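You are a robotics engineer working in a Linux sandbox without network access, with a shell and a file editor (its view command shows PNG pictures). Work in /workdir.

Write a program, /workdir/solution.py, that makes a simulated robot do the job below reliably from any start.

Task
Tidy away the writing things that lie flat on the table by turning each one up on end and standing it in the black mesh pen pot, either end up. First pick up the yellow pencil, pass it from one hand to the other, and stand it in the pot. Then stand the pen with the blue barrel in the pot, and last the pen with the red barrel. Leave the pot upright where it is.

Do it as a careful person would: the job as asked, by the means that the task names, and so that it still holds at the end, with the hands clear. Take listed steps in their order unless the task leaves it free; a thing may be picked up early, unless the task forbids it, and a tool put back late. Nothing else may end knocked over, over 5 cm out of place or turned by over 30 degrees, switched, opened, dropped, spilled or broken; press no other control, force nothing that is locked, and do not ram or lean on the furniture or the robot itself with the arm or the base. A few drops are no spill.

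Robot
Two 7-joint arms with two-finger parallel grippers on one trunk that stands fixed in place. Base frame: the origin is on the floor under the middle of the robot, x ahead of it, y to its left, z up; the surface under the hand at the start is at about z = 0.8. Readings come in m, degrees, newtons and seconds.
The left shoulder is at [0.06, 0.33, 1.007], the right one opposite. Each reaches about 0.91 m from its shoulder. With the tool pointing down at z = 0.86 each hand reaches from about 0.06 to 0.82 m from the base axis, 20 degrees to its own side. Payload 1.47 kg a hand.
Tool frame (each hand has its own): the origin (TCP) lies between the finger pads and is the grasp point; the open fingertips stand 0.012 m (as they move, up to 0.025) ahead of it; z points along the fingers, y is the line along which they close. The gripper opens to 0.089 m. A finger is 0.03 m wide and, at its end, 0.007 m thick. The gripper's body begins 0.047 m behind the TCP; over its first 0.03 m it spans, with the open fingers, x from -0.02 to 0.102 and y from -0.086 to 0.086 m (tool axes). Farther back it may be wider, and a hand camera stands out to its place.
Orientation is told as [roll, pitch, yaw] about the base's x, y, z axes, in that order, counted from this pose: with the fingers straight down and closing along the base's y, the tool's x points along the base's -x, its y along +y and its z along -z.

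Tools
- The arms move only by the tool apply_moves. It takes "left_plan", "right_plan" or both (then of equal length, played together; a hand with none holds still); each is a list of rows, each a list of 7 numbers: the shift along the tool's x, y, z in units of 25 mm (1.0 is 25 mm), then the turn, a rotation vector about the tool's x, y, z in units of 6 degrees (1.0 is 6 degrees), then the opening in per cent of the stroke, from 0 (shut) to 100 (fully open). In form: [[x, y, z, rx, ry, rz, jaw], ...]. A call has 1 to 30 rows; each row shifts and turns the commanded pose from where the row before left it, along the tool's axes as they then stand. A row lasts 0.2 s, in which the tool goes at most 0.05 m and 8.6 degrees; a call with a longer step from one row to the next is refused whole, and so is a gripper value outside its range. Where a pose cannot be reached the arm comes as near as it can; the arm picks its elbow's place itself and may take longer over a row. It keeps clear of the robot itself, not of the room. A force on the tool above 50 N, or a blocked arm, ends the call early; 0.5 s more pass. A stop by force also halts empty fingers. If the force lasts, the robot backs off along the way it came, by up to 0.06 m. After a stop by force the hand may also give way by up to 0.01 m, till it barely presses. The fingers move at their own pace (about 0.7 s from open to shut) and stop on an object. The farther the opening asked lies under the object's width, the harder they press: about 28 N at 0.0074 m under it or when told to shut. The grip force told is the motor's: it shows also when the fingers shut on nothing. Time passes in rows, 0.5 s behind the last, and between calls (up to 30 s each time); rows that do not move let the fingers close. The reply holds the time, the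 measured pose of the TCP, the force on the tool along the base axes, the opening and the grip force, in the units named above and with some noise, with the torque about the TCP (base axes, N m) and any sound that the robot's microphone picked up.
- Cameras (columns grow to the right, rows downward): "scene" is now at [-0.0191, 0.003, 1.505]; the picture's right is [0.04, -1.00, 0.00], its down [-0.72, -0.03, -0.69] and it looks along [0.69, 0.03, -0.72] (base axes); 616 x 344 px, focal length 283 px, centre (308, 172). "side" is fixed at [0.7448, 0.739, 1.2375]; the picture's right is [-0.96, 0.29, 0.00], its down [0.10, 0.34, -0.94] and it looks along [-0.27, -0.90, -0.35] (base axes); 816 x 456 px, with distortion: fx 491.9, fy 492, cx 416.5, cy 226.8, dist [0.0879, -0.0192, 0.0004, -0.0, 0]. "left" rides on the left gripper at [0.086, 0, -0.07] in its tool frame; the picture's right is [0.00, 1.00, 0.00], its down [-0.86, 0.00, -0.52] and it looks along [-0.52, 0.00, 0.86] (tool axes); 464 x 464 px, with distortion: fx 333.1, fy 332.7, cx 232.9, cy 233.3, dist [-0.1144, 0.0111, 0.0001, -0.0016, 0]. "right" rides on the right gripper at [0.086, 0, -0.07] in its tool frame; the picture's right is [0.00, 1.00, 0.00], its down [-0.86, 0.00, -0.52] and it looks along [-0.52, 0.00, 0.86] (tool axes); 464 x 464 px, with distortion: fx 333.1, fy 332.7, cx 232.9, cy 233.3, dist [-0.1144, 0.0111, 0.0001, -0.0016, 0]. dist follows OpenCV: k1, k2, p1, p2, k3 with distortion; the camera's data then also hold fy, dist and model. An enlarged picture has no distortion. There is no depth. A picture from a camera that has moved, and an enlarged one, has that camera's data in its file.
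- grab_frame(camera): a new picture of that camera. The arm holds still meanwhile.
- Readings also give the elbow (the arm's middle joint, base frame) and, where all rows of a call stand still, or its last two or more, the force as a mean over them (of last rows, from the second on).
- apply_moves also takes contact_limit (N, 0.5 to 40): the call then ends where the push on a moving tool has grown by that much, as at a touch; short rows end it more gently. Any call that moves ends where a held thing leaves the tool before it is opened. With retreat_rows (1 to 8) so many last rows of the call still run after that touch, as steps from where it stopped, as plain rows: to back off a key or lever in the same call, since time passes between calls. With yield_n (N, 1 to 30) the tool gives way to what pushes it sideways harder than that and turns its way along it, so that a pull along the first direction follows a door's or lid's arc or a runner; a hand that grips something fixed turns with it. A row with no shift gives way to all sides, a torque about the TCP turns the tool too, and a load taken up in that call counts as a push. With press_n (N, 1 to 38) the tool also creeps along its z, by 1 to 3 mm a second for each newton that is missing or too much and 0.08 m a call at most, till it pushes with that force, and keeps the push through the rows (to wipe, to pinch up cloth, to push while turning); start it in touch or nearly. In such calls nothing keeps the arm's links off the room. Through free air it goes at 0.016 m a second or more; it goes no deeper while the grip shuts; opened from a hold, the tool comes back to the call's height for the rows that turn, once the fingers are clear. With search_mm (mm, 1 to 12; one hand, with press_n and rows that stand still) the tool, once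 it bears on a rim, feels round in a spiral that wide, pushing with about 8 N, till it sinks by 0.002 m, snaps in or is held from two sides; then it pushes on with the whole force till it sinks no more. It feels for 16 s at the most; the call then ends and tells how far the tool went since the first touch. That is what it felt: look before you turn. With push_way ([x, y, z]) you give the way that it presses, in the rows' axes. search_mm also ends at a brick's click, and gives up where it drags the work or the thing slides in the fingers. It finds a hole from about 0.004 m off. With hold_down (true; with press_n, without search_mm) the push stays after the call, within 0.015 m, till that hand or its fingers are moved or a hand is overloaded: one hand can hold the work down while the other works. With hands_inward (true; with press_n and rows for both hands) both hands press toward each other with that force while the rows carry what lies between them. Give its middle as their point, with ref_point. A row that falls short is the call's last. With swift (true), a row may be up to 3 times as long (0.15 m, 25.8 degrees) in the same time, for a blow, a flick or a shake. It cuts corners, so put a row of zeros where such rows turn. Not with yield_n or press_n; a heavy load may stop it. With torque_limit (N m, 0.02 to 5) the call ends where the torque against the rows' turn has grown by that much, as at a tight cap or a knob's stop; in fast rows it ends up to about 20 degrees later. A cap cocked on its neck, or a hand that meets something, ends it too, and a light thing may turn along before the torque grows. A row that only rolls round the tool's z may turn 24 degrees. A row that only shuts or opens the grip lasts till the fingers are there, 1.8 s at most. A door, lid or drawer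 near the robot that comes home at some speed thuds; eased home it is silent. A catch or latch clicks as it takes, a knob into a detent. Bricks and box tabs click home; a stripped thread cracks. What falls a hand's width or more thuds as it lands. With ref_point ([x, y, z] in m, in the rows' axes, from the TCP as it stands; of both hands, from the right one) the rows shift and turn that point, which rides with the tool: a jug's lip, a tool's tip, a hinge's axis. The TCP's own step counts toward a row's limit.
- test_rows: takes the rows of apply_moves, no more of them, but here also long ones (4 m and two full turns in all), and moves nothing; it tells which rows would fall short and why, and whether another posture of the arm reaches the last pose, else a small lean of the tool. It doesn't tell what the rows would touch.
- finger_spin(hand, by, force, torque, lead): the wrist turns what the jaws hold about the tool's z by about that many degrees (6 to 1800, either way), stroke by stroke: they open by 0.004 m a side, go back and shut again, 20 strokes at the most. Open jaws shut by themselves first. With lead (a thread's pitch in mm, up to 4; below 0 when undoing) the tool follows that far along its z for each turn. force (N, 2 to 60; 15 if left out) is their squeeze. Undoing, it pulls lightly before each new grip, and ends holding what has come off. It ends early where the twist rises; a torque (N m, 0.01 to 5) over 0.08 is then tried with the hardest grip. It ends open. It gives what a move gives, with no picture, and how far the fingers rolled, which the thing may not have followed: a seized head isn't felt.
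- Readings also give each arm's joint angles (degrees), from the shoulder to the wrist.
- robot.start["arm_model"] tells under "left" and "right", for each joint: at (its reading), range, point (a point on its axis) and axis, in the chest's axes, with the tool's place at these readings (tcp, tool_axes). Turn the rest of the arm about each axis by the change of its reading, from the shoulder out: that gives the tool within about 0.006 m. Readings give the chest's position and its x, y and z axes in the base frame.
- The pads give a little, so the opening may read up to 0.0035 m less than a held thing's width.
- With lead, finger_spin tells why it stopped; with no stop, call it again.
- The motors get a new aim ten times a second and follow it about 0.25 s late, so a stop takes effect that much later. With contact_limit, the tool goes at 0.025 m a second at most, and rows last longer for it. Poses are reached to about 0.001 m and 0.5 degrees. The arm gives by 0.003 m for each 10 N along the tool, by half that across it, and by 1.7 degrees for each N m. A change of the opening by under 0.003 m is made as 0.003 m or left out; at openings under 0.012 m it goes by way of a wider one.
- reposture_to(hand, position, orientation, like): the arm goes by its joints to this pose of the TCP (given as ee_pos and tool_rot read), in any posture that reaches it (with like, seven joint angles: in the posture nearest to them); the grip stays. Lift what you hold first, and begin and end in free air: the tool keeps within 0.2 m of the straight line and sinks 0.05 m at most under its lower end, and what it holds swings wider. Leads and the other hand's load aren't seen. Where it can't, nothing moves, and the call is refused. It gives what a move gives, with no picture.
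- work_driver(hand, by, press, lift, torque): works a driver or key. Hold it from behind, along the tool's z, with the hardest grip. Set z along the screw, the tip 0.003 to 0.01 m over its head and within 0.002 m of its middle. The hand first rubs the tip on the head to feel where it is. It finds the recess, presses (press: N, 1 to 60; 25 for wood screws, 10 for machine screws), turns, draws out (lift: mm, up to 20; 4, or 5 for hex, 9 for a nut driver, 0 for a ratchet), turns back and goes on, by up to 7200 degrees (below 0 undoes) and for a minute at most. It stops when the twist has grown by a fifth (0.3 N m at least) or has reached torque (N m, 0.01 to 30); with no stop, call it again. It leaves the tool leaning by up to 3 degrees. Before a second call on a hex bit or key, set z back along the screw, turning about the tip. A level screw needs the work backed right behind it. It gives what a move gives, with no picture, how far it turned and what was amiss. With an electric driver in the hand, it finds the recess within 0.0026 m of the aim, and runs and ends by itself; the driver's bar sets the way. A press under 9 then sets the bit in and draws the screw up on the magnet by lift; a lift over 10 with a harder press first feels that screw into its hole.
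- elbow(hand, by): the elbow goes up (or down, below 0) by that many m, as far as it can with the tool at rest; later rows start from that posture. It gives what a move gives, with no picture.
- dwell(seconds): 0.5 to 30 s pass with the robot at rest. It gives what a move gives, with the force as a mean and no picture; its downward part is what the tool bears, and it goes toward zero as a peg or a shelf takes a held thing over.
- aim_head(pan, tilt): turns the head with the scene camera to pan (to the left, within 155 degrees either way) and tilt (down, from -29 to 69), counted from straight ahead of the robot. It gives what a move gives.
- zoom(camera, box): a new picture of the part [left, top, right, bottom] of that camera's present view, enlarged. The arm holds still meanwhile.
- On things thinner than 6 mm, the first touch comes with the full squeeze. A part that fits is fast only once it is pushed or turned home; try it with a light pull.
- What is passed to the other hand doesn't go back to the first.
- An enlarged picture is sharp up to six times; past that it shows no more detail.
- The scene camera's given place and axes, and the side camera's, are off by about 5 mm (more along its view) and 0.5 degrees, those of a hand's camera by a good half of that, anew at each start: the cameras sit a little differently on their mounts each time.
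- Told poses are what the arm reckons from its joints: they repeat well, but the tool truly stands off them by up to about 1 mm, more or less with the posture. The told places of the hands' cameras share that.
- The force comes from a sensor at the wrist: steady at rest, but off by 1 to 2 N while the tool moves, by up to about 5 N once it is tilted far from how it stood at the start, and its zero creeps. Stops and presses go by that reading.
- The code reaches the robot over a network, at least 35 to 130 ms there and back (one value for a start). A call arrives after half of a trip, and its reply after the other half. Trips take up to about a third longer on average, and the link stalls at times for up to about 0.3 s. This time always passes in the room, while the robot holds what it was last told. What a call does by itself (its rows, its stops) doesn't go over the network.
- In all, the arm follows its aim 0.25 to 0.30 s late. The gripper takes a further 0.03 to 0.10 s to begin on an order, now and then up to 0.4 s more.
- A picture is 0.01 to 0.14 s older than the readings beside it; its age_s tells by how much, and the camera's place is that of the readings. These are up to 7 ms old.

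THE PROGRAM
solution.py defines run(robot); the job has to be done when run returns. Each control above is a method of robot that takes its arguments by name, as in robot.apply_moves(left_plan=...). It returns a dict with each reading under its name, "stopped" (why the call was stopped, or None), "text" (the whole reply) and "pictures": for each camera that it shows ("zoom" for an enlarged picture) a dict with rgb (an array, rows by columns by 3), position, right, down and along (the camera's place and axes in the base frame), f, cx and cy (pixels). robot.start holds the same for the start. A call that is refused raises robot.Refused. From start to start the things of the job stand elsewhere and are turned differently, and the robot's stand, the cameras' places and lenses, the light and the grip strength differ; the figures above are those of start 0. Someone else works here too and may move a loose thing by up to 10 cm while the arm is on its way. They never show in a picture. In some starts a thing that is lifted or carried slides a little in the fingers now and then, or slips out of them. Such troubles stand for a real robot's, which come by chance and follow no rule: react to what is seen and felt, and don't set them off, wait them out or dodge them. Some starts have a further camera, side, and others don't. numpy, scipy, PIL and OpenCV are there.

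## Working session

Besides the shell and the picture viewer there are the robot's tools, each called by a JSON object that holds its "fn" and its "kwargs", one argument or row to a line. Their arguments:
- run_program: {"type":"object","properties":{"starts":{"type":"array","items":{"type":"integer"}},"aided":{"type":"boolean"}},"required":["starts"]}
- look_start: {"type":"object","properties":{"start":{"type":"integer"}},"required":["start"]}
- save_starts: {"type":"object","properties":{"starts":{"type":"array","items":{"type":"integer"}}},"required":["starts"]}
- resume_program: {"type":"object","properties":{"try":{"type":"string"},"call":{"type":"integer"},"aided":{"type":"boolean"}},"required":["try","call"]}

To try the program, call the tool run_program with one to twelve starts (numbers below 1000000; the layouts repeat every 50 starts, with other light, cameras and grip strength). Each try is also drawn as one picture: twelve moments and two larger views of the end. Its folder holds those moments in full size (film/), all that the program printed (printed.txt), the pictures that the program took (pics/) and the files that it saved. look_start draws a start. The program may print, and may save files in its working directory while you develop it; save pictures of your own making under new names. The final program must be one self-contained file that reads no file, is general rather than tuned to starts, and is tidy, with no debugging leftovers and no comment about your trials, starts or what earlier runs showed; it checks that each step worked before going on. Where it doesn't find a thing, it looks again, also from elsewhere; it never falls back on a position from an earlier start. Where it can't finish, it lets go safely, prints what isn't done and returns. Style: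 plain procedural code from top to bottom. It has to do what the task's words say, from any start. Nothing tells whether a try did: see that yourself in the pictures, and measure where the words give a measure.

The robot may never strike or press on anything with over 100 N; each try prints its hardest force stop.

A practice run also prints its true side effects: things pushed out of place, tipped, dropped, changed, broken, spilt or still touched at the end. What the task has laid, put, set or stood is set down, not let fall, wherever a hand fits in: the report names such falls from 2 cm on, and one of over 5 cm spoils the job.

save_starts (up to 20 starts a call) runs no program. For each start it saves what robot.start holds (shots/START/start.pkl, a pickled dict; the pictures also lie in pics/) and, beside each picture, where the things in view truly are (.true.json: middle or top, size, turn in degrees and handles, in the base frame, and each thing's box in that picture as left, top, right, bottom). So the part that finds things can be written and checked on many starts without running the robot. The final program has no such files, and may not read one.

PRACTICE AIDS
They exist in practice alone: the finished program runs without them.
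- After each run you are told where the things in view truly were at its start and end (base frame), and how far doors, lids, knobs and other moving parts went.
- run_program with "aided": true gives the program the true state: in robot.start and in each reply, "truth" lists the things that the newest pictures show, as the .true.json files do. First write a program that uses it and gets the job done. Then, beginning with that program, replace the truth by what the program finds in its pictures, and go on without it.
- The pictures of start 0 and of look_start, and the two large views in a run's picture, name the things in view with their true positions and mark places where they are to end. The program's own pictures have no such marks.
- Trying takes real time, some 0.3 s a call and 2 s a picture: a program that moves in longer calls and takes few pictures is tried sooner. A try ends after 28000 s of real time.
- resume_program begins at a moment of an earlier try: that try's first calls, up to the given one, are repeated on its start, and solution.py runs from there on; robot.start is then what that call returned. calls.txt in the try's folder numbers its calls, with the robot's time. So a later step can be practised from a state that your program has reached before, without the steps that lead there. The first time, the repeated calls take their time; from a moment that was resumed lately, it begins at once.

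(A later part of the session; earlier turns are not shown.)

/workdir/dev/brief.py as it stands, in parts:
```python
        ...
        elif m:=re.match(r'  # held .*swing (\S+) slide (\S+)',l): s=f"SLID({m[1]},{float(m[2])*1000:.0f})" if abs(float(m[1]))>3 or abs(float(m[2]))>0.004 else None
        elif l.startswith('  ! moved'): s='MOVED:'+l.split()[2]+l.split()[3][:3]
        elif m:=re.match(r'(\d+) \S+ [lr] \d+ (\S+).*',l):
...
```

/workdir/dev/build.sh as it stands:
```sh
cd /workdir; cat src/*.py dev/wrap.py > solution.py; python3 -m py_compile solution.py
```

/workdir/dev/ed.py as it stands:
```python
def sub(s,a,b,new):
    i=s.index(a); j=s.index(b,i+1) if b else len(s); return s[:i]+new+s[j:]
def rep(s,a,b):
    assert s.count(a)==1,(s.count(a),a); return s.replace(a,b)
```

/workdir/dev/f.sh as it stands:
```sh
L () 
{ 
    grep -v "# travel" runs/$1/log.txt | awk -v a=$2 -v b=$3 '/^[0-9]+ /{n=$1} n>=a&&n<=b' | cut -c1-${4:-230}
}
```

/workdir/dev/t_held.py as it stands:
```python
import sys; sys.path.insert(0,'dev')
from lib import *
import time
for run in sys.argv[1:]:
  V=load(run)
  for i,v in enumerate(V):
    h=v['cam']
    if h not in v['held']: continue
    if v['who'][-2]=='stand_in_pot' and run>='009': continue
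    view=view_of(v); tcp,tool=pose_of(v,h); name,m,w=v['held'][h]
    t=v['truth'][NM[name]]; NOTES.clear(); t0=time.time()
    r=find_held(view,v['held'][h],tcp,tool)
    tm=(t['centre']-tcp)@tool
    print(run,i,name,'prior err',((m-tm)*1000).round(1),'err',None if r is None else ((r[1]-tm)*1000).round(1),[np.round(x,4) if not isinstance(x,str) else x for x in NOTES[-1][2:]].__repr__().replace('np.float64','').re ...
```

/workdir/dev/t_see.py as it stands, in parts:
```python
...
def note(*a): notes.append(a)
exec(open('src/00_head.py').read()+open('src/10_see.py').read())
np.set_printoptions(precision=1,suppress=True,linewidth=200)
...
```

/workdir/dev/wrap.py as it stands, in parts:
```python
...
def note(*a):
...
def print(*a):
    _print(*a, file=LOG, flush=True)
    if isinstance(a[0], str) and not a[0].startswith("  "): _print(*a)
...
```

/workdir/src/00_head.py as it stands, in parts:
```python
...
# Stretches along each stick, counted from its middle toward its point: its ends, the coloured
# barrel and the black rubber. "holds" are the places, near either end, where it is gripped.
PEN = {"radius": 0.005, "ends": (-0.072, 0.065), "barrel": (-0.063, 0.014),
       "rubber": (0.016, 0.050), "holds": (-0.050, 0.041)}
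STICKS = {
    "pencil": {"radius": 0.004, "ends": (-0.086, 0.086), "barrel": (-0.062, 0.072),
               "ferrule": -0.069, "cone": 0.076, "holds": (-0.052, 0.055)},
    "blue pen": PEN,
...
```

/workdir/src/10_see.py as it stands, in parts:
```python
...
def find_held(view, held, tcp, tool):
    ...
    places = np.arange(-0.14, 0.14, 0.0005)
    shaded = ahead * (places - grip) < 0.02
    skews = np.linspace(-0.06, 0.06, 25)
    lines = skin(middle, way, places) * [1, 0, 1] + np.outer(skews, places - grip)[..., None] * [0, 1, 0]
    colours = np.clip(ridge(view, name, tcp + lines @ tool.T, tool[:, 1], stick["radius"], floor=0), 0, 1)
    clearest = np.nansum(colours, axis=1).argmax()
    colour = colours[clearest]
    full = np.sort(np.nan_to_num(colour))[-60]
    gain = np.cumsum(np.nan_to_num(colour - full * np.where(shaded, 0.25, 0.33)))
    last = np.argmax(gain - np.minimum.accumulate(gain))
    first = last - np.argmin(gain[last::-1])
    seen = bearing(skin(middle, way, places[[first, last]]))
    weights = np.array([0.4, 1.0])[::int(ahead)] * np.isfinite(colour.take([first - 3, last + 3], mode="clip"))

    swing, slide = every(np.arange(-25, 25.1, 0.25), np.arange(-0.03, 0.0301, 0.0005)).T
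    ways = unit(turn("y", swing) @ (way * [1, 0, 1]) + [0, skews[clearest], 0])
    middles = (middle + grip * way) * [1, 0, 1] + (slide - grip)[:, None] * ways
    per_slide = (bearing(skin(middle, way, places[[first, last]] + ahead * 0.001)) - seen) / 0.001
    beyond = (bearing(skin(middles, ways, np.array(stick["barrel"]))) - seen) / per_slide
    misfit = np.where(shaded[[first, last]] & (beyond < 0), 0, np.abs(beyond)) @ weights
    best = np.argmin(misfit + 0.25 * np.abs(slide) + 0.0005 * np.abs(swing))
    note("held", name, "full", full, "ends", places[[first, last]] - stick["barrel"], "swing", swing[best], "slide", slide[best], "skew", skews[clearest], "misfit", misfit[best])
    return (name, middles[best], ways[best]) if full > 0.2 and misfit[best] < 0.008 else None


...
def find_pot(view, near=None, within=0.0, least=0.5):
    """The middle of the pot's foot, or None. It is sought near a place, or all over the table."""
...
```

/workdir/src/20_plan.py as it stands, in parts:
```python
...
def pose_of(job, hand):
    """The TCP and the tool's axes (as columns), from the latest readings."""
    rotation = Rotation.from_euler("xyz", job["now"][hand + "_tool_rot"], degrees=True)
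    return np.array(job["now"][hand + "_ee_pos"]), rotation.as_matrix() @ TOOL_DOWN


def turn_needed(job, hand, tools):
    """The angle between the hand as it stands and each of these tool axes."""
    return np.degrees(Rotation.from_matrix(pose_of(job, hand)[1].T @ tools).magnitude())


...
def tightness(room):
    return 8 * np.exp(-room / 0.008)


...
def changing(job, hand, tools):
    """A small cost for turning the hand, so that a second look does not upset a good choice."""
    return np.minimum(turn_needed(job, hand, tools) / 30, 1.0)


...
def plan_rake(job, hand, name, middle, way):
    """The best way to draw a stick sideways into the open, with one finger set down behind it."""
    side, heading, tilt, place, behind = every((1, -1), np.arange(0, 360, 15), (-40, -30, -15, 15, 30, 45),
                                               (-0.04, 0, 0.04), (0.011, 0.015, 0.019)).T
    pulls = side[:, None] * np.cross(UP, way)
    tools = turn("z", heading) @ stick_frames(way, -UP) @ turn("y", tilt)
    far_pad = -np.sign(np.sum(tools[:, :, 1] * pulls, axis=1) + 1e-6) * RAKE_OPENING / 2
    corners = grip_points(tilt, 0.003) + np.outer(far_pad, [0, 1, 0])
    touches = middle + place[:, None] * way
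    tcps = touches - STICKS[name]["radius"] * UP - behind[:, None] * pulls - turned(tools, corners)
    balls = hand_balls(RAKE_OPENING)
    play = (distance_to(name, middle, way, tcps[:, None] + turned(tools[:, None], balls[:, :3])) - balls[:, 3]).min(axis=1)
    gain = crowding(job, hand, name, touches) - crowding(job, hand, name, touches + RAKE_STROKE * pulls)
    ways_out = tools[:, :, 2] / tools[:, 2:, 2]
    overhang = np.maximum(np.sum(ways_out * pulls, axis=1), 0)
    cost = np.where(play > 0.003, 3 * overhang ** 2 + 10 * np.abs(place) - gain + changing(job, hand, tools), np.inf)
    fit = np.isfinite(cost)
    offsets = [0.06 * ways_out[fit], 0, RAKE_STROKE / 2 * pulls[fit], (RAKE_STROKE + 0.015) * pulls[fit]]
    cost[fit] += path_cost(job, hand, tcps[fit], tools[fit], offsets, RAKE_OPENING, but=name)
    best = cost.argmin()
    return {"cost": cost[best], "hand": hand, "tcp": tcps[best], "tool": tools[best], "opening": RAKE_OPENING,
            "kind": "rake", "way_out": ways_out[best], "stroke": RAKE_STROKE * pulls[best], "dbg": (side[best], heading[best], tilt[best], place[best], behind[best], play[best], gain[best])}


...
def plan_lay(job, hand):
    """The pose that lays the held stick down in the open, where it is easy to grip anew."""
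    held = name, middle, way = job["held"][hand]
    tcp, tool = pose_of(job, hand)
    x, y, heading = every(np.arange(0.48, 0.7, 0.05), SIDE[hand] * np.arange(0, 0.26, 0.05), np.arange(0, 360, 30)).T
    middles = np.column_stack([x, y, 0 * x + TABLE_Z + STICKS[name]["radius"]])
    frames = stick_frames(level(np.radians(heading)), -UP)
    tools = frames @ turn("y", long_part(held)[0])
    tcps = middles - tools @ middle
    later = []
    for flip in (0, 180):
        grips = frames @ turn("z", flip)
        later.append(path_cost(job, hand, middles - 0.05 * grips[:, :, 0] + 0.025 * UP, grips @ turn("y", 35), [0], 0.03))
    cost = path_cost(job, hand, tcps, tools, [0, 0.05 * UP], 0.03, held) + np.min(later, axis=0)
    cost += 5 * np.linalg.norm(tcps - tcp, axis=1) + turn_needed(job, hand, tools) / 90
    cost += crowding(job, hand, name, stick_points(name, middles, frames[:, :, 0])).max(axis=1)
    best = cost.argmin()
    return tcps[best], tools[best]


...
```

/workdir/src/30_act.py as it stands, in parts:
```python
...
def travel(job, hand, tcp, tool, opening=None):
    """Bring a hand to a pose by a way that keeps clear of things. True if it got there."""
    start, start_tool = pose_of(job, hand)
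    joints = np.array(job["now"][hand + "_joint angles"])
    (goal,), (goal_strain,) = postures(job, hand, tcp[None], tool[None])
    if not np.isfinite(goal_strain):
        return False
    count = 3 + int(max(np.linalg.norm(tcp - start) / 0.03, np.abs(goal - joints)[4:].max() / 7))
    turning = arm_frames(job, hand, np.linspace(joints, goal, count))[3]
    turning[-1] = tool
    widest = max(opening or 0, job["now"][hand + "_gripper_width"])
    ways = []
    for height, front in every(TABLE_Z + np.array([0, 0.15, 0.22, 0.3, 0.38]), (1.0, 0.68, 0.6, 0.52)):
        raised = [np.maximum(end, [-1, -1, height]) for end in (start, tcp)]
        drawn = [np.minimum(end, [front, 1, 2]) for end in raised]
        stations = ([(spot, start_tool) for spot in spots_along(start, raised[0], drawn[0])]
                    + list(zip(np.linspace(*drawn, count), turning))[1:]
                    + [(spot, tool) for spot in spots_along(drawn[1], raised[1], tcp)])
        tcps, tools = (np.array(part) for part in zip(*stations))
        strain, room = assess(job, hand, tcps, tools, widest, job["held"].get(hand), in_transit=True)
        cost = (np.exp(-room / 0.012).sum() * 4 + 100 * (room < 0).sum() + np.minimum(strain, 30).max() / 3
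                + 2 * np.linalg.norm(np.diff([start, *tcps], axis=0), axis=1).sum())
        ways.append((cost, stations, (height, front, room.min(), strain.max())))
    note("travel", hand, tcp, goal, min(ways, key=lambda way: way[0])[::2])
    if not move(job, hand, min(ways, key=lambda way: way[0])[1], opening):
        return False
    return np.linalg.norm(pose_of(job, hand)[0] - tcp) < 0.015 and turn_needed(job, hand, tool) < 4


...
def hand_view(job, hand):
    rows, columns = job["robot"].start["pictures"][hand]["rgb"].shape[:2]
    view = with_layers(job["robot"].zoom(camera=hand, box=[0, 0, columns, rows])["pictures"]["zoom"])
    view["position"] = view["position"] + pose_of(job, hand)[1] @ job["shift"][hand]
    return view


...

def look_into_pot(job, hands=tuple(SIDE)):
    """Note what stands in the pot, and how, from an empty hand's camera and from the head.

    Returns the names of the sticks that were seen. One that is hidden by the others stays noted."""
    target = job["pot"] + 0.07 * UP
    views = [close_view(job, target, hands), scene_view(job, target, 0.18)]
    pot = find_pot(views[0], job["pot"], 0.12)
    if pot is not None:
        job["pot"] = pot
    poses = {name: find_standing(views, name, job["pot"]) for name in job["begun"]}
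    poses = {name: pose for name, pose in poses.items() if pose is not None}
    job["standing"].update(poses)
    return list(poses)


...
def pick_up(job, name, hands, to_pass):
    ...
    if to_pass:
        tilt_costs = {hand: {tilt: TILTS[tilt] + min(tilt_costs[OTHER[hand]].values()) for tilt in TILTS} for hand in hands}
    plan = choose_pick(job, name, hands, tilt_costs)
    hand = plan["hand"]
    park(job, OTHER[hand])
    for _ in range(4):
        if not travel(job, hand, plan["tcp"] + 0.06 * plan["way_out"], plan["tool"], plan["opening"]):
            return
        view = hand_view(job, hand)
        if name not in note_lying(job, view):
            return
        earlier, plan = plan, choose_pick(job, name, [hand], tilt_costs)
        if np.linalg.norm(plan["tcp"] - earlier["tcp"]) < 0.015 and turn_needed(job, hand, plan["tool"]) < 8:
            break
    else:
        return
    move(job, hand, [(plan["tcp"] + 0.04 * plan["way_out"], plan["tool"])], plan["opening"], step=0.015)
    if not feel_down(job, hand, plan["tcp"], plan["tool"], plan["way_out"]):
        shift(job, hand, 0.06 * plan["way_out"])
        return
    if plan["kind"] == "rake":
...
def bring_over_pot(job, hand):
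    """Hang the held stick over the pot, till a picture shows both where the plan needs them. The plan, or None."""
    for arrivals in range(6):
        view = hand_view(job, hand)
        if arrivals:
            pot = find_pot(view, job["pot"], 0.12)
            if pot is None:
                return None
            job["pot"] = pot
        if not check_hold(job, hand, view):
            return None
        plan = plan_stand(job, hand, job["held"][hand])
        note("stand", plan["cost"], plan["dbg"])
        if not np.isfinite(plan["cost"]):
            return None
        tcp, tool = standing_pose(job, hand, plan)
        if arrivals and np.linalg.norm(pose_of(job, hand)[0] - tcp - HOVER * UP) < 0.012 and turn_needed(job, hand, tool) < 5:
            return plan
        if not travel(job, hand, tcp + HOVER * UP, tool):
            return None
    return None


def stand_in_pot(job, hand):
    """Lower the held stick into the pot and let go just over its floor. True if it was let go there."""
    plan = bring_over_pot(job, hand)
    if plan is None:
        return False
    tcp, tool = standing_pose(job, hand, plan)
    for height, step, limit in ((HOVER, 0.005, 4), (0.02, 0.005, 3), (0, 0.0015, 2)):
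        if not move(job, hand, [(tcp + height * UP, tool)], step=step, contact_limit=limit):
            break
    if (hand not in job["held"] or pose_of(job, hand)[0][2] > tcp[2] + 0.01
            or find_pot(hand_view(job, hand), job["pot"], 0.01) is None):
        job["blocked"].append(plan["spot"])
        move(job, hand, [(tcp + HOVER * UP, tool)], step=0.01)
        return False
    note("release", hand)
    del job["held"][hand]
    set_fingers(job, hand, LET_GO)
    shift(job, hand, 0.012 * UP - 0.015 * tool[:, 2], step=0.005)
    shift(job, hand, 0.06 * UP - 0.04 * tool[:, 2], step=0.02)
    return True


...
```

```bash
cd /workdir && python3 - <<'EOF'
import sys; sys.path.insert(0,'dev')
from ed import *
s=open('src/20_plan.py').read()
s=rep(s,"cost = np.where(play > 0.003, 3 * overhang ** 2 + 10 * np.abs(place) - gain + changing(job, hand, tools), np.inf)",
 "cost = 3 - gain + 3 * overhang ** 2 + 10 * np.abs(place) + changing(job, hand, tools)\n    cost += np.where((play > 0.003) & (gain > 0), 0.2 * tightness(play), np.inf)")
# shorter, lower carries when laying down
s=rep(s,"SIDE[hand] * np.arange(0, 0.26, 0.05)","SIDE[hand] * np.arange(-0.05, 0.26, 0.05)")
open('src/20_plan.py','w').write(s)
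s=open('src/30_act.py').read()
s=rep(s,'''        if arrivals:
            pot = find_pot(view, job["pot"], 0.12)
            if pot is None:
                return None
            job["pot"] = pot
''','''        if arrivals:
            note_pot(job, view, 0.008)
''')
s=rep(s,'''    pot = find_pot(views[0], job["pot"], 0.12)
    if pot is not None:
        job["pot"] = pot
''','''    note_pot(job, views[0], 0)
''')
s=rep(s,'''def look_into_pot(''','''def note_pot(job, view, tolerance):
    """Note the pot's new place if a picture shows that it stands elsewhere."""
    pot = find_pot(view, job["pot"], 0.12)
    if pot is not None and np.linalg.norm(pot - job["pot"]) > tolerance:
        job["standing"] = {name: (middle + pot - job["pot"], way) for name, (middle, way) in job["standing"].items()}
        job["pot"] = pot


def look_into_pot(''')
s=rep(s,'''    if (hand not in job["held"] or pose_of(job, hand)[0][2] > tcp[2] + 0.01
            or find_pot(hand_view(job, hand), job["pot"], 0.01) is None):
        job["blocked"].append(plan["spot"])
''','''    view = hand_view(job, hand)
    if hand not in job["held"] or pose_of(job, hand)[0][2] > tcp[2] + 0.01 or find_pot(view, job["pot"], 0.004, 0.4) is None:
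        note_pot(job, view, 0.008)
        job["blocked"].append(plan["spot"])
''')
open('src/30_act.py','w').write(s)
EOF
bash dev/build.sh
```

```text
(no output)
```

{"fn": "run_program", "kwargs": {
  "starts": [8,27,22,33,14,30],
  "aided": true
}}

```text
start 8: the program ran to its end; ended at 222 s after 110 calls; force stops 0; side effects: none; picture: runs/011_start8/film.png
truly, at the start (base frame, m): pencil middle [0.671, 0.302, 0.804], turned 175.0 degrees; pen pot middle [0.722, -0.031, 0.849], turned 56.0 degrees; blue ballpoint pen middle [0.83, -0.17, 0.805], turned 92.0 degrees; red ballpoint pen middle [0.622, -0.093, 0.805], turned -108.0 degrees; screen cloth middle [0.492, 0.79, 0.801], its own corners [[0.412, 0.865, 0.801], [0.419, 0.72, 0.801], [0.564, 0.72, 0.801], [0.557, 0.864, 0.801]], 100% lying open; lab request pad middle [0.611, 0.615, 0.805], turned -84.0 degrees
truly, at the end (base frame, m): pencil middle [0.738, -0.032, 0.875], turned -161.0 degrees; pen pot middle [0.722, -0.031, 0.849], turned 56.0 degrees; blue ballpoint pen middle [0.718, -0.039, 0.861], turned 169.0 degrees; red ballpoint pen middle [0.722, -0.001, 0.878], turned 98.0 degrees; visit form middle [0.545, -0.442, 0.8], its own corners [[0.409, -0.329, 0.8], [0.402, -0.545, 0.801], [0.681, -0.555, 0.8], [0.688, -0.339, 0.8]], 100% lying open; lab request pad middle [0.611, 0.615, 0.805], turned -84.0 degrees; lined note sheet middle [0.54, -0.702, 0.8], its own corners [[0.395, -0.602, 0.801], [0.406, -0.817, 0.8], [0.685, -0.803, 0.8], [0.674, -0.587, 0.8]], 100% lying open
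truly, parts that move: teal clipboard latch turns from 0 (shut) to 30 (open) degrees: -0 at the start, -0 to -0 on the way, -0 at the end; teal clipboard lid turns from 0 (shut) to 110 (open) degrees: 91.1 at the start, 91.1 to 91.1 on the way, 91.1 at the end; red pen button slides from 0 (shut) to 5 (open) mm: -0 at the start, -0 to -0 on the way, -0 at the end; teal clipboard clip turns from 0 (shut) to 50 (open) degrees: -0 at the start, -0 to -0 on the way, -0 at the end; blue pen button slides from 0 (shut) to 5 (open) mm: -0 at the start, -0 to -0 on the way, -0 at the end; black pen button slides from 0 (shut) to 5 (open) mm: -0 at the start, -0 to -0 on the way, -0 at the end; teal clipboard pen flap turns from 0 (shut) to 91 (open) degrees: -0 at the start, -0 to -0 on the way, -0 at the end; left top drawer slides from 0 (shut) to 420 (open) mm: 0 at the start, 0 to 0 on the way, 0 at the end
All three stand in the pot.

start 27: the program ran to its end; ended at 264 s after 128 calls; force stops 0; side effects: none; picture: runs/011_start27/film.png
truly, at the start (base frame, m): pencil middle [0.554, 0.13, 0.804], turned -96.0 degrees; pen pot middle [0.725, 0.107, 0.849], turned 111.0 degrees; blue ballpoint pen middle [0.777, -0.109, 0.805], turned 78.0 degrees; red ballpoint pen middle [0.563, -0.049, 0.805], turned -133.0 degrees
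truly, at the end (base frame, m): pencil middle [0.756, 0.104, 0.889], turned -12.0 degrees; pen pot middle [0.725, 0.107, 0.849], turned 112.0 degrees; blue ballpoint pen middle [0.742, 0.1, 0.865], turned 158.0 degrees; red ballpoint pen middle [0.699, 0.121, 0.878], turned 147.0 degrees; visit form middle [0.495, -0.442, 0.8], its own corners [[0.359, -0.329, 0.8], [0.352, -0.545, 0.801], [0.631, -0.555, 0.8], [0.638, -0.339, 0.8]], 100% lying open; lab request pad middle [0.529, 0.615, 0.805], turned -84.0 degrees; lined note sheet middle [0.49, -0.702, 0.8], its own corners [[0.345, -0.602, 0.801], [0.356, -0.817, 0.8], [0.635, -0.803, 0.8], [0.624, -0.587, 0.8]], 100% lying open
truly, parts that move: teal clipboard clip turns from 0 (shut) to 50 (open) degrees: -0 at the start, -0 to -0 on the way, -0 at the end; teal clipboard lid turns from 0 (shut) to 110 (open) degrees: 91.1 at the start, 91.1 to 91.1 on the way, 91.1 at the end; teal clipboard latch turns from 0 (shut) to 30 (open) degrees: -0 at the start, -0 to -0 on the way, -0 at the end; red pen button slides from 0 (shut) to 5 (open) mm: -0 at the start, -0 to -0 on the way, -0 at the end; blue pen button slides from 0 (shut) to 5 (open) mm: -0 at the start, -0 to -0 on the way, -0 at the end; black pen button slides from 0 (shut) to 5 (open) mm: -0 at the start, -0 to -0 on the way, -0 at the end; teal clipboard pen flap turns from 0 (shut) to 91 (open) degrees: -0 at the start, -0 to -0 on the way, -0 at the end
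The pencil slipped out of the right hand.
All three stand in the pot.

start 22: the program ran to its end; ended at 284 s after 129 calls; force stops 0; side effects: none; picture: runs/011_start22/film.png
truly, at the start (base frame, m): pencil middle [0.777, 0.255, 0.804], turned 81.0 degrees; pen pot middle [0.703, -0.024, 0.849], turned 1.0 degrees; blue ballpoint pen middle [0.718, -0.14, 0.805], turned 160.0 degrees; red ballpoint pen middle [0.552, -0.065, 0.805], turned -139.0 degrees
truly, at the end (base frame, m): pencil middle [0.733, -0.023, 0.888], turned 5.0 degrees; pen pot middle [0.703, -0.024, 0.849], turned 1.0 degrees; blue ballpoint pen middle [0.717, -0.05, 0.869], turned 134.0 degrees; red ballpoint pen middle [0.688, -0.032, 0.871], turned -136.0 degrees; visit form middle [0.495, -0.442, 0.8], its own corners [[0.359, -0.329, 0.8], [0.352, -0.545, 0.801], [0.631, -0.555, 0.8], [0.638, -0.339, 0.8]], 100% lying open; lab request pad middle [0.511, 0.615, 0.805], turned -84.0 degrees; lined note sheet middle [0.49, -0.702, 0.8], its own corners [[0.345, -0.602, 0.801], [0.356, -0.817, 0.8], [0.635, -0.803, 0.8], [0.624, -0.587, 0.8]], 100% lying open
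truly, parts that move: teal clipboard latch turns from 0 (shut) to 30 (open) degrees: -0 at the start, -0 to -0 on the way, -0 at the end; teal clipboard lid turns from 0 (shut) to 110 (open) degrees: 91.1 at the start, 91.1 to 91.1 on the way, 91.1 at the end; red pen button slides from 0 (shut) to 5 (open) mm: -0 at the start, -0 to -0 on the way, -0 at the end; teal clipboard clip turns from 0 (shut) to 50 (open) degrees: -0 at the start, -0 to -0 on the way, -0 at the end; blue pen button slides from 0 (shut) to 5 (open) mm: -0 at the start, -0 to -0 on the way, -0 at the end; black pen button slides from 0 (shut) to 5 (open) mm: -0 at the start, -0 to -0 on the way, -0 at the end; teal clipboard pen flap turns from 0 (shut) to 91 (open) degrees: -0 at the start, -0 to -0 on the way, -0 at the end; left top drawer slides from 0 (shut) to 420 (open) mm: 0 at the start, 0 to 0 on the way, 0 at the end
All three stand in the pot.

start 33: the program ran to its end; ended at 250 s after 118 calls; force stops 0; side effects: none; picture: runs/011_start33/film.png
truly, at the start (base frame, m): pencil middle [0.78, 0.178, 0.804], turned 74.0 degrees; pen pot middle [0.713, 0.009, 0.849], turned -46.0 degrees; blue ballpoint pen middle [0.625, -0.179, 0.805], turned 92.0 degrees; red ballpoint pen middle [0.512, -0.146, 0.805], turned -72.0 degrees; red pen button middle [0.49, -0.081, 0.805], slid to -0.0 (shut 0.0, open 0.005)
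truly, at the end (base frame, m): pencil middle [0.741, -0.001, 0.888], turned -21.0 degrees; pen pot middle [0.713, 0.009, 0.849], turned -46.0 degrees; blue ballpoint pen middle [0.696, 0.019, 0.864], turned 6.0 degrees; red ballpoint pen middle [0.714, -0.015, 0.868], turned 75.0 degrees; visit form middle [0.495, -0.492, 0.8], its own corners [[0.359, -0.379, 0.8], [0.352, -0.595, 0.801], [0.631, -0.605, 0.8], [0.638, -0.389, 0.8]], 100% lying open; lab request pad middle [0.523, 0.565, 0.805], turned -84.0 degrees; screen cloth middle [0.442, 0.74, 0.801], its own corners [[0.362, 0.815, 0.801], [0.369, 0.67, 0.801], [0.514, 0.67, 0.801], [0.507, 0.814, 0.801]], 100% lying open; lined note sheet middle [0.49, -0.752, 0.8], its own corners [[0.345, -0.652, 0.801], [0.356, -0.867, 0.8], [0.635, -0.853, 0.8], [0.624, -0.637, 0.8]], 100% lying open
truly, parts that move: red pen button slides from 0 (shut) to 5 (open) mm: -0 at the start, -0 to -0 on the way, -0 at the end; teal clipboard clip turns from 0 (shut) to 50 (open) degrees: -0 at the start, -0 to -0 on the way, -0 at the end; teal clipboard lid turns from 0 (shut) to 110 (open) degrees: 91.1 at the start, 91.1 to 91.1 on the way, 91.1 at the end; teal clipboard latch turns from 0 (shut) to 30 (open) degrees: -0 at the start, -0 to -0 on the way, -0 at the end; blue pen button slides from 0 (shut) to 5 (open) mm: -0 at the start, -0 to -0 on the way, -0 at the end; teal clipboard pen flap turns from 0 (shut) to 91 (open) degrees: -0 at the start, -0 to -0 on the way, -0 at the end
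All three stand in the pot.

start 14: the program ran to its end; ended at 238 s after 123 calls; force stops 0; side effects: none; picture: runs/011_start14/film.png
truly, at the start (base frame, m): pencil middle [0.487, 0.451, 0.804], turned -22.0 degrees; pen pot middle [0.556, 0.039, 0.849], turned 153.0 degrees; blue ballpoint pen middle [0.581, -0.053, 0.805], turned 170.0 degrees; red ballpoint pen middle [0.447, -0.024, 0.805], turned 114.0 degrees; red pen button middle [0.476, -0.087, 0.805], slid to -0.0 (shut 0.0, open 0.005); teal clipboard latch middle [0.776, 0.002, 1.063], turned to -0.0 degrees (shut 0.0, open 30.0)
truly, at the end (base frame, m): pencil middle [0.586, 0.042, 0.888], turned 4.0 degrees; pen pot middle [0.556, 0.039, 0.849], turned 153.0 degrees; blue ballpoint pen middle [0.546, 0.051, 0.87], turned 109.0 degrees; red ballpoint pen middle [0.529, 0.022, 0.875], turned -125.0 degrees; visit form middle [0.445, -0.392, 0.8], its own corners [[0.309, -0.279, 0.8], [0.302, -0.495, 0.801], [0.581, -0.505, 0.8], [0.588, -0.289, 0.8]], 100% lying open; lined note sheet middle [0.44, -0.652, 0.8], its own corners [[0.295, -0.552, 0.801], [0.306, -0.767, 0.8], [0.585, -0.753, 0.8], [0.574, -0.537, 0.8]], 100% lying open; lab request pad middle [0.552, 0.665, 0.805], turned -84.0 degrees
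truly, parts that move: red pen button slides from 0 (shut) to 5 (open) mm: -0 at the start, -0 to -0 on the way, -0 at the end; teal clipboard latch turns from 0 (shut) to 30 (open) degrees: -0 at the start, -0 to -0 on the way, -0 at the end; teal clipboard clip turns from 0 (shut) to 50 (open) degrees: -0 at the start, -0 to -0 on the way, -0 at the end; teal clipboard lid turns from 0 (shut) to 110 (open) degrees: 91.1 at the start, 91.1 to 91.1 on the way, 91.1 at the end; blue pen button slides from 0 (shut) to 5 (open) mm: -0 at the start, -0 to -0 on the way, -0 at the end; black pen button slides from 0 (shut) to 5 (open) mm: -0 at the start, -0 to -0 on the way, -0 at the end; left top drawer slides from 0 (shut) to 420 (open) mm: 0 at the start, 0 to 0 on the way, 0 at the end; ink pad lid turns from 0 (shut) to 115 (open) degrees: -0 at the start, -0 to -0 on the way, -0 at the end
All three stand in the pot.

start 30: the program ran to its end; ended at 222 s after 116 calls; force stops 0; side effects: none; picture: runs/011_start30/film.png
truly, at the start (base frame, m): pencil middle [0.641, 0.327, 0.804], turned -92.0 degrees; pen pot middle [0.632, -0.065, 0.849], turned 99.0 degrees; blue ballpoint pen middle [0.74, -0.079, 0.805], turned 48.0 degrees; red ballpoint pen middle [0.525, -0.157, 0.805], turned -112.0 degrees; red pen button middle [0.55, -0.092, 0.805], slid to -0.0 (shut 0.0, open 0.005)
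truly, at the end (base frame, m): pencil middle [0.647, -0.057, 0.877], turned 9.0 degrees; pen pot middle [0.632, -0.066, 0.849], turned 99.0 degrees; blue ballpoint pen middle [0.654, -0.073, 0.866], turned -131.0 degrees; red ballpoint pen middle [0.618, -0.091, 0.878], turned -115.0 degrees; visit form middle [0.495, -0.492, 0.8], its own corners [[0.359, -0.379, 0.8], [0.352, -0.595, 0.801], [0.631, -0.605, 0.8], [0.638, -0.389, 0.8]], 100% lying open; lab request pad middle [0.561, 0.565, 0.805], turned -84.0 degrees; screen cloth middle [0.442, 0.74, 0.801], its own corners [[0.362, 0.815, 0.801], [0.369, 0.67, 0.801], [0.514, 0.67, 0.801], [0.507, 0.814, 0.801]], 100% lying open; lined note sheet middle [0.49, -0.752, 0.8], its own corners [[0.345, -0.652, 0.801], [0.356, -0.867, 0.8], [0.635, -0.853, 0.8], [0.624, -0.637, 0.8]], 100% lying open
truly, parts that move: red pen button slides from 0 (shut) to 5 (open) mm: -0 at the start, -0 to -0 on the way, -0 at the end; teal clipboard latch turns from 0 (shut) to 30 (open) degrees: -0 at the start, -0 to -0 on the way, -0 at the end; teal clipboard lid turns from 0 (shut) to 110 (open) degrees: 91.1 at the start, 91.1 to 91.1 on the way, 91.1 at the end; blue pen button slides from 0 (shut) to 5 (open) mm: -0 at the start, -0 to -0 on the way, -0 at the end; teal clipboard clip turns from 0 (shut) to 50 (open) degrees: -0 at the start, -0 to -0 on the way, -0 at the end; teal clipboard pen flap turns from 0 (shut) to 91 (open) degrees: -0 at the start, -0 to -0 on the way, -0 at the end; left top drawer slides from 0 (shut) to 420 (open) mm: 0 at the start, 0 to 0 on the way, 0 at the end; ink pad lid turns from 0 (shut) to 115 (open) degrees: -0 at the start, -0 to -0 on the way, -0 at the end
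All three stand in the pot.
```

```bash
cd /workdir && python3 dev/brief.py 011
```

```text
011_start14 P:gripL2 P:gripL0 P:gripL0 pass1 st1 st0 rel6 B:shiftR1 B:shiftR1 LAY B:gripR1 B:gripR0 st6 st5 rel13 R:gripR2 R:gripR1 st7 st6 st6 rel12 |All three stand in the pot.
011_start22 P:rakeL1 P:rakeL0 MOVED:pencil[0. P:gripL1 P:gripL0 SLID(4.5,0) SLID(3.5,0) pass1 HOLDERR7 SLID(0,6) st2 st1 rel7 B:shiftR1 B:shiftR1 LAY B:gripR1 B:gripR0 st5 st4 rel4 R:gripL1 R:gripL0 st6 st5 rel13 |All three stand in the pot.
011_start27 P:gripL1 P:gripL0 pass1 st2 STOP36:stand_in_pot>bring_over_pot>travel:the held thing left the tool [ |The pencil slipped out of the right hand. P:gripR1 P:gripR0 st2 st1 rel4 B:rakeR4 B:rakeR4 MOVED:bluebal B:gripR3 B:gripR2 st5 st4 rel4 R:gripL1 R:gripL0 st6 st6 rel20 |All three stand in the pot.
011_start30 P:gripL1 P:gripL0 pass1 st1 st0 rel6 B:shiftR9 B:shiftR9 LAY B:gripR0 B:gripR0 st4 st4 STOP82:stand_in_pot:TOUCH rel4 R:gripR2 R:gripR1 st7 st6 st6 rel19 |All three stand in the pot.
011_start33 P:rakeL1 P:rakeL-0 MOVED:pencil[0. P:gripL2 P:gripL1 SLID(3.5,0) HOLDERR4 pass1 HOLDERR6 st2 st1 rel7 B:gripR1 B:gripR0 st7 HOLDERR7 st7 rel8 R:gripR2 R:gripR1 st7 st8 rel9 |All three stand in the pot.
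011_start8 P:gripL5 P:gripL4 pass2 st1 st0 rel5 B:rakeR5 B:rakeR4 MOVED:bluebal B:gripR0 B:gripR0 st5 st4 rel4 R:gripR1 R:gripR0 st6 st6 rel20 |All three stand in the pot.
```

View /workdir/runs/011_start8/film.png

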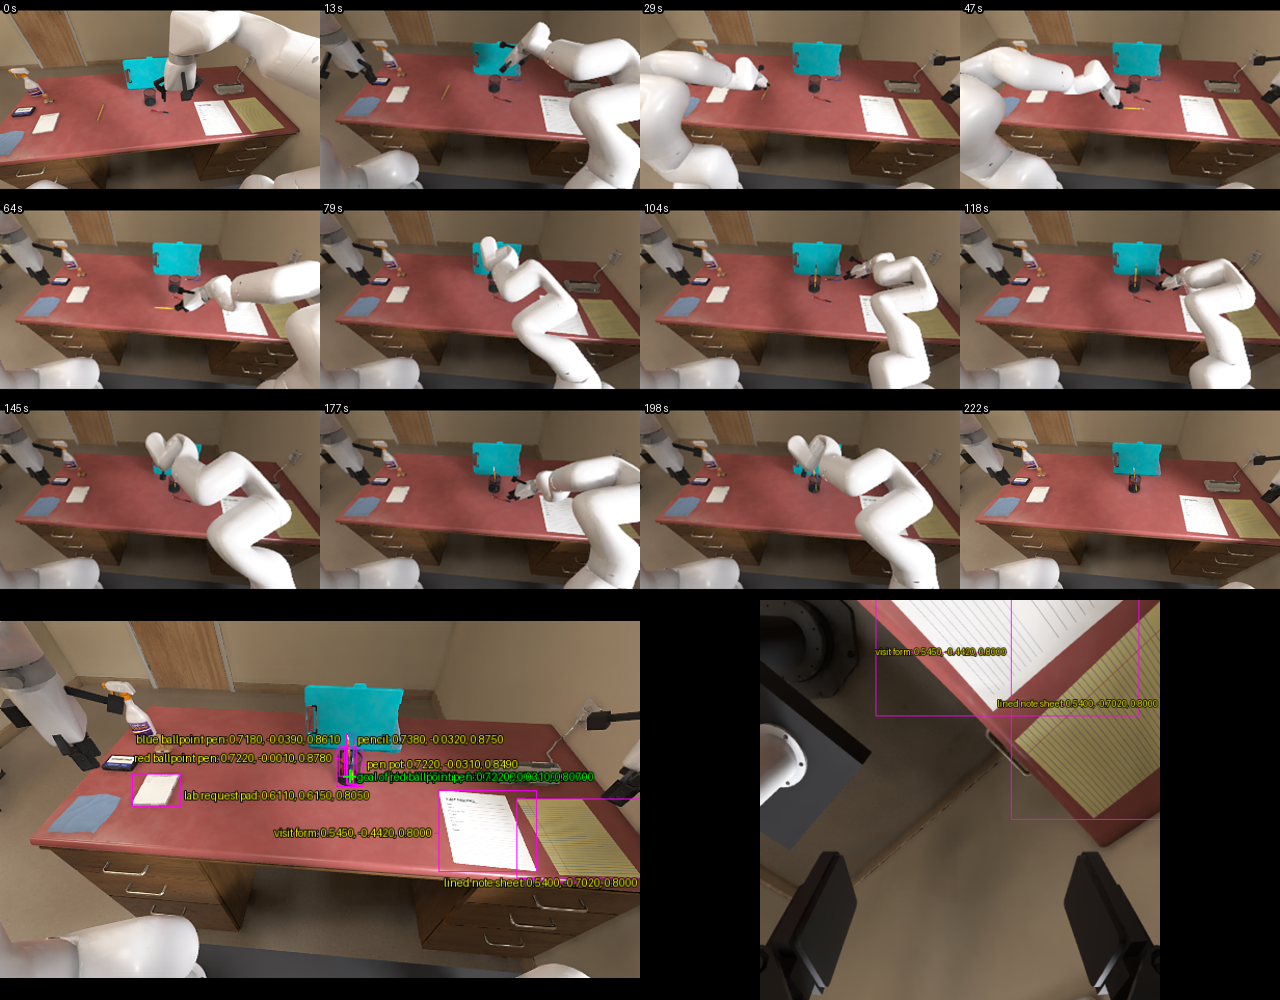

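```bash
cd /workdir && for r in 22 33; do grep -n "# held\|# hold\|inhand\|# camera\|zoom .* pass_over\|zoom.*bring" runs/011_start$r/log.txt | sed -E 's/ w 0.*inhand/ inhand/; s/\[[-0-9., ]+\] inhand/inhand/' | cut -c1-130 | head -42; echo; done
```

```text
2:  # camera [-0.001 -0.0009 0.0016] 0.7657 
6:  # camera [-0.0001 0 -0.0007] 0.743 
8:  # camera [-0.0006 0.0036 -0.0023] 0.8426 
12:  # camera [0.0001 0 0] 0.6491 
63:  # held pencil full 0.9613 ends [0.001 0.0075] swing 4.5 slide 0.0005 skew 0 misfit 0 
64:36 72.4 l 5 pick_up>shift inhand [31 -0 53]  
66:  # held pencil full 0.9886 ends [0.0005 0.0055] swing 3.5 slide 0 skew 0 misfit 0.0001 
67:  # hold left tilt 31.5 mid [31.6 0 49] elev 3.7 TRUE mid [31.4 -0.1 53] tilt 36 z [0.858, 0.869]
70:38 81.1 l 30 pass_over>travel inhand [32 0 53]  
71:39 83.9 l 11 pass_over>travel inhand [32 0 54]  
75:  # held pencil full 0.9987 ends [0.0005 -0.0035] swing 0 slide -0.0035 skew 0 misfit 0 
76:  # hold left tilt 31.5 mid [28.6 0 47.1] elev 0.1 TRUE mid [31.6 -0.6 53.8] tilt 35 z [0.866, 0.887]
84:48 zoom right view 15 stand_in_pot>bring_over_pot
85:  # held pencil full 0.9966 ends [0.006 0.0055] swing 0 slide 0.006 skew 0 misfit 0 
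86:  # hold right tilt 45.2 mid [27.6 -0 51.7] elev 0.1 TRUE mid [25.4 -0.4 53.9] tilt 24 z [0.867, 0.888]
89:49 107.8 r 28 stand_in_pot>bring_over_pot>travel inhand [25 0 54]  
90:50 zoom right view 16 stand_in_pot>bring_over_pot
92:  # held pencil full 1 ends [-0.0005 -0.0005] swing 0 slide -0.0005 skew 0 misfit 0 
93:  # hold right tilt 45.2 mid [28 0 52.1] elev 77.5 TRUE mid [25.2 0 53.6] tilt 74 z [0.921, 1.088]
95:51 109.6 r 2 stand_in_pot inhand [25 1 53]  
96:52 114.2 r 20 stand_in_pot inhand [26 0 54]  
97:53 118.0 r 16 stand_in_pot inhand [25 0 53]  
128:71 157.2 r 5 pick_up>shift inhand [30 -1 17]  
130:72 160.0 r 9 pick_up>lay_down>travel inhand [30 -0 17]  
131:73 162.4 r 9 pick_up>lay_down>feel_down inhand [30 -0 17]  
132:74 164.4 r 7 pick_up>lay_down>feel_down inhand [30 -1 17]  
133:75 166.1 r 10 pick_up>lay_down>feel_down inhand [30 -0 17] stopped in row 6 (right hand): TOUCH 
155:  # held blue pen full 0.918 ends [0.0025 0] swing 0 slide 0 skew 0.005 misfit 0 
156:88 188.5 r 5 pick_up>shift inhand [25 -0 59]  
157:89 zoom right view 25 stand_in_pot>bring_over_pot
158:  # held blue pen full 0.9299 ends [0.0035 0] swing 0 slide 0 skew 0.005 misfit 0 
159:  # hold right tilt 45.0 mid [23.9 0.2 56.8] elev -0.1 TRUE mid [25 -0 58.7] tilt 0 z [0.86, 0.87]
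162:90 194.4 r 22 stand_in_pot>bring_over_pot>travel inhand [25 -0 57]  
163:91 zoom right view 26 stand_in_pot>bring_over_pot
165:  # held blue pen full 0.8116 ends [0.0005 0] swing 0 slide 0 skew 0.005 misfit 0 
166:  # hold right tilt 45.0 mid [23.9 0.2 56.8] elev -86.3 TRUE mid [25.2 -0.1 57.3] tilt 86 z [0.917, 1.047]
168:92 196.2 r 2 stand_in_pot inhand [25 -1 58]  
169:93 200.9 r 20 stand_in_pot inhand [25 0 58]  
170:94 204.5 r 15 stand_in_pot inhand [26 -0 58]  
205:  # held red pen full 0.7803 ends [0.001 -0.001] swing -0.75 slide 0 skew 0.005 misfit 0.0004 
206:114 244.9 l 5 pick_up>shift inhand [16 1 51]  
207:115 zoom left view 33 stand_in_pot>bring_over_pot

2:  # camera [-0.0002 -0.0005 -0.0043] 0.8195 
6:  # camera [-0.0001 -0 0] 0.7088 
8:  # camera [0.0018 -0.0015 0.0007] 0.6835 
12:  # camera [-0.0001 -0.0004 -0.0005] 0.5516 
79:  # held pencil full 0.9956 ends [0 0.003] swing 2 slide 0 skew -0.005 misfit 0.0001 
80:42 77.6 l 5 pick_up>shift inhand [31 1 53]  
82:  # held pencil full 0.9966 ends [-0.0005 0.0055] swing 3.5 slide 0 skew 0 misfit 0.0002 
83:  # hold left tilt 31.5 mid [31.6 0 49] elev 3.4 TRUE mid [30.8 0.6 53.2] tilt 53 z [0.859, 0.87]
86:44 86.3 l 30 pass_over>travel inhand [31 0 53]  
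87:45 88.0 l 5 pass_over>travel inhand [31 1 53]  
91:  # held pencil full 1 ends [-0.0005 -0.0035] swing 0 slide -0.0035 skew 0.005 misfit 0 
92:  # hold left tilt 31.5 mid [28.6 0.2 47.1] elev -0.1 TRUE mid [31.4 0.6 53.1] tilt 53 z [0.865, 0.886]
100:54 zoom right view 21 stand_in_pot>bring_over_pot
101:  # held pencil full 1 ends [0.004 0.0045] swing 0 slide 0.004 skew 0.02 misfit 0.0002 
102:  # hold right tilt 44.5 mid [29.7 -1 53] elev -0.1 TRUE mid [26.5 -0.2 55.1] tilt 50 z [0.865, 0.886]
105:55 111.4 r 25 stand_in_pot>bring_over_pot>travel inhand [27 -1 55]  
106:56 zoom right view 22 stand_in_pot>bring_over_pot
108:  # held pencil full 1 ends [-0.0005 -0.0005] swing 0 slide -0.0005 skew 0.02 misfit 0 
109:  # hold right tilt 44.5 mid [30 -1 53.4] elev 77.6 TRUE mid [26.8 -0.6 55] tilt 77 z [0.919, 1.087]
111:57 113.3 r 2 stand_in_pot inhand [27 -1 55]  
112:58 117.9 r 20 stand_in_pot inhand [26 -1 56]  
113:59 121.6 r 15 stand_in_pot inhand [26 -0 55]  
145:  # held blue pen full 0.9996 ends [0 -0.0005] swing 0 slide -0.0005 skew 0.01 misfit 0 
146:77 153.4 r 5 pick_up>shift inhand [24 0 58]  
147:78 zoom right view 29 stand_in_pot>bring_over_pot
148:  # held blue pen full 0.996 ends [-0.001 -0.0005] swing 0 slide -0.0005 skew 0.01 misfit 0.0002 
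149:  # hold right tilt 45.0 mid [23.5 0.5 56.5] elev 0.0 TRUE mid [24.5 0.3 57.7] tilt 0 z [0.86, 0.87]
152:79 161.8 r 30 stand_in_pot>bring_over_pot>travel inhand [20 -0 61]  
153:80 163.6 r 6 stand_in_pot>bring_over_pot>travel inhand [21 -1 62]  
154:81 zoom right view 30 stand_in_pot>bring_over_pot
156:  # held blue pen full 0.8924 ends [0 -0.003] swing 0 slide -0.003 skew 0.005 misfit 0 
157:  # hold right tilt 45.0 mid [21.4 0.2 54.3] elev -86.2 TRUE mid [20 -0.8 61.3] tilt 98 z [0.924, 1.054]
159:82 166.2 r 2 stand_in_pot inhand [21 -0 62]  
160:83 170.9 r 20 stand_in_pot inhand [20 -1 62]  
161:84 174.7 r 15 stand_in_pot inhand [21 -1 62]  
194:  # held red pen full 0.6796 ends [0.0005 0] swing 0 slide 0 skew 0.025 misfit 0 
195:103 211.5 r 5 pick_up>shift inhand [26 -1 59]  
196:104 zoom right view 37 stand_in_pot>bring_over_pot
197:  # held red pen full 0.6978 ends [0.0005 0.0005] swing 0 slide 0.0005 skew 0.03 misfit 0 
198:  # hold right tilt 45.0 mid [24.2 1.5 57.2] elev -0.4 TRUE mid [26.2 -0.9 59] tilt 1 z [0.86, 0.87]
201:105 219.1 r 30 stand_in_pot>bring_over_pot>travel inhand [23 0 61]  
202:106 222.0 r 11 stand_in_pot>bring_over_pot>travel inhand [23 -1 60]  
```

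```bash
cd /workdir && python3 - <<'EOF'
import sys; sys.path.insert(0,'dev')
from ed import *
s=open('src/10_see.py').read()
s=rep(s,"np.where(shaded, 0.25, 0.33)",'np.where(shaded, 0.25, stick["edge"])')
s=rep(s,"misfit = np.where(shaded[[first, last]] & (beyond < 0), 0, np.abs(beyond)) @ weights","misfit = np.abs(np.maximum(beyond, np.where(shaded[[first, last]], -0.004, -1))) @ weights")
s=rep(s,"0.0005 * np.abs(swing)","0.0004 * np.abs(swing)")
open('src/10_see.py','w').write(s)
s=open('src/00_head.py').read()
s=rep(s,'''where it is gripped.
''','''where it is gripped.
# "edge" is the share of its full colour below which the barrel is taken to have ended.
''')
s=rep(s,'"holds": (-0.050, 0.041)}','"holds": (-0.050, 0.041), "edge": 0.33}')
s=rep(s,'"holds": (-0.052, 0.055)}','"holds": (-0.052, 0.055), "edge": 0.52}')
open('src/00_head.py','w').write(s)
s=open('src/30_act.py').read()
s=rep(s,'''    return np.linalg.norm(pose_of(job, hand)[0] - tcp) < 0.015 and''','''    note("arrive", np.linalg.norm(pose_of(job, hand)[0] - tcp), turn_needed(job, hand, tool), np.abs(goal - job["now"][hand + "_joint angles"]).max())
    return np.linalg.norm(pose_of(job, hand)[0] - tcp) < 0.015 and''')
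open('src/30_act.py','w').write(s)
s=open('dev/brief.py').read()
s=rep(s,"        elif l.startswith('  ! moved')","""        elif m:=re.match(r'  # arrive (\\S+) (\\S+) (\\S+)',l): s=f"MISS({m[1]},{m[2]},{m[3]})" if float(m[1])>0.008 or float(m[2])>3 or float(m[3])>60 else None
        elif m:=re.match(r'  # travel .* (\\S+) (\\S+)\\)\\)',l): s=f"TIGHT({m[1]},{m[2]})" if float(m[1])<0.002 else None
        elif l.startswith('  ! moved')""")
open('dev/brief.py','w').write(s)
EOF
sed -i 's/grep -v "# travel"/grep -v "# travel\\|# arrive"/' dev/f.sh
python3 dev/t_held.py $(ls runs | grep "^009\|^01") > dev/held.txt; cat > dev/held_sum.py <<'EOF'
import re
n=0
for l in open('/workdir/dev/held.txt'):
    m=re.search(r"\] err (None|\[(.*?)\])",l); n+=1
    if m[1]=='None' or max(abs(float(x)) for x in m[2].split())>3.5: print(l.strip().replace('np.float32','').replace("'",'')[:200])
print(n)
EOF
python3 dev/held_sum.py; bash dev/build.sh
```

```text
011_start33 30 blue pen prior err [ 3.5  1.3 -4.8] err [ 1.4  1.  -6.9] [full, (0.8924), ends, ([ 0.   , -0.003]), swing, (0.0), slide, (-0.003), skew, (0.005), misfit, (0.0012)] 0.01
101
```

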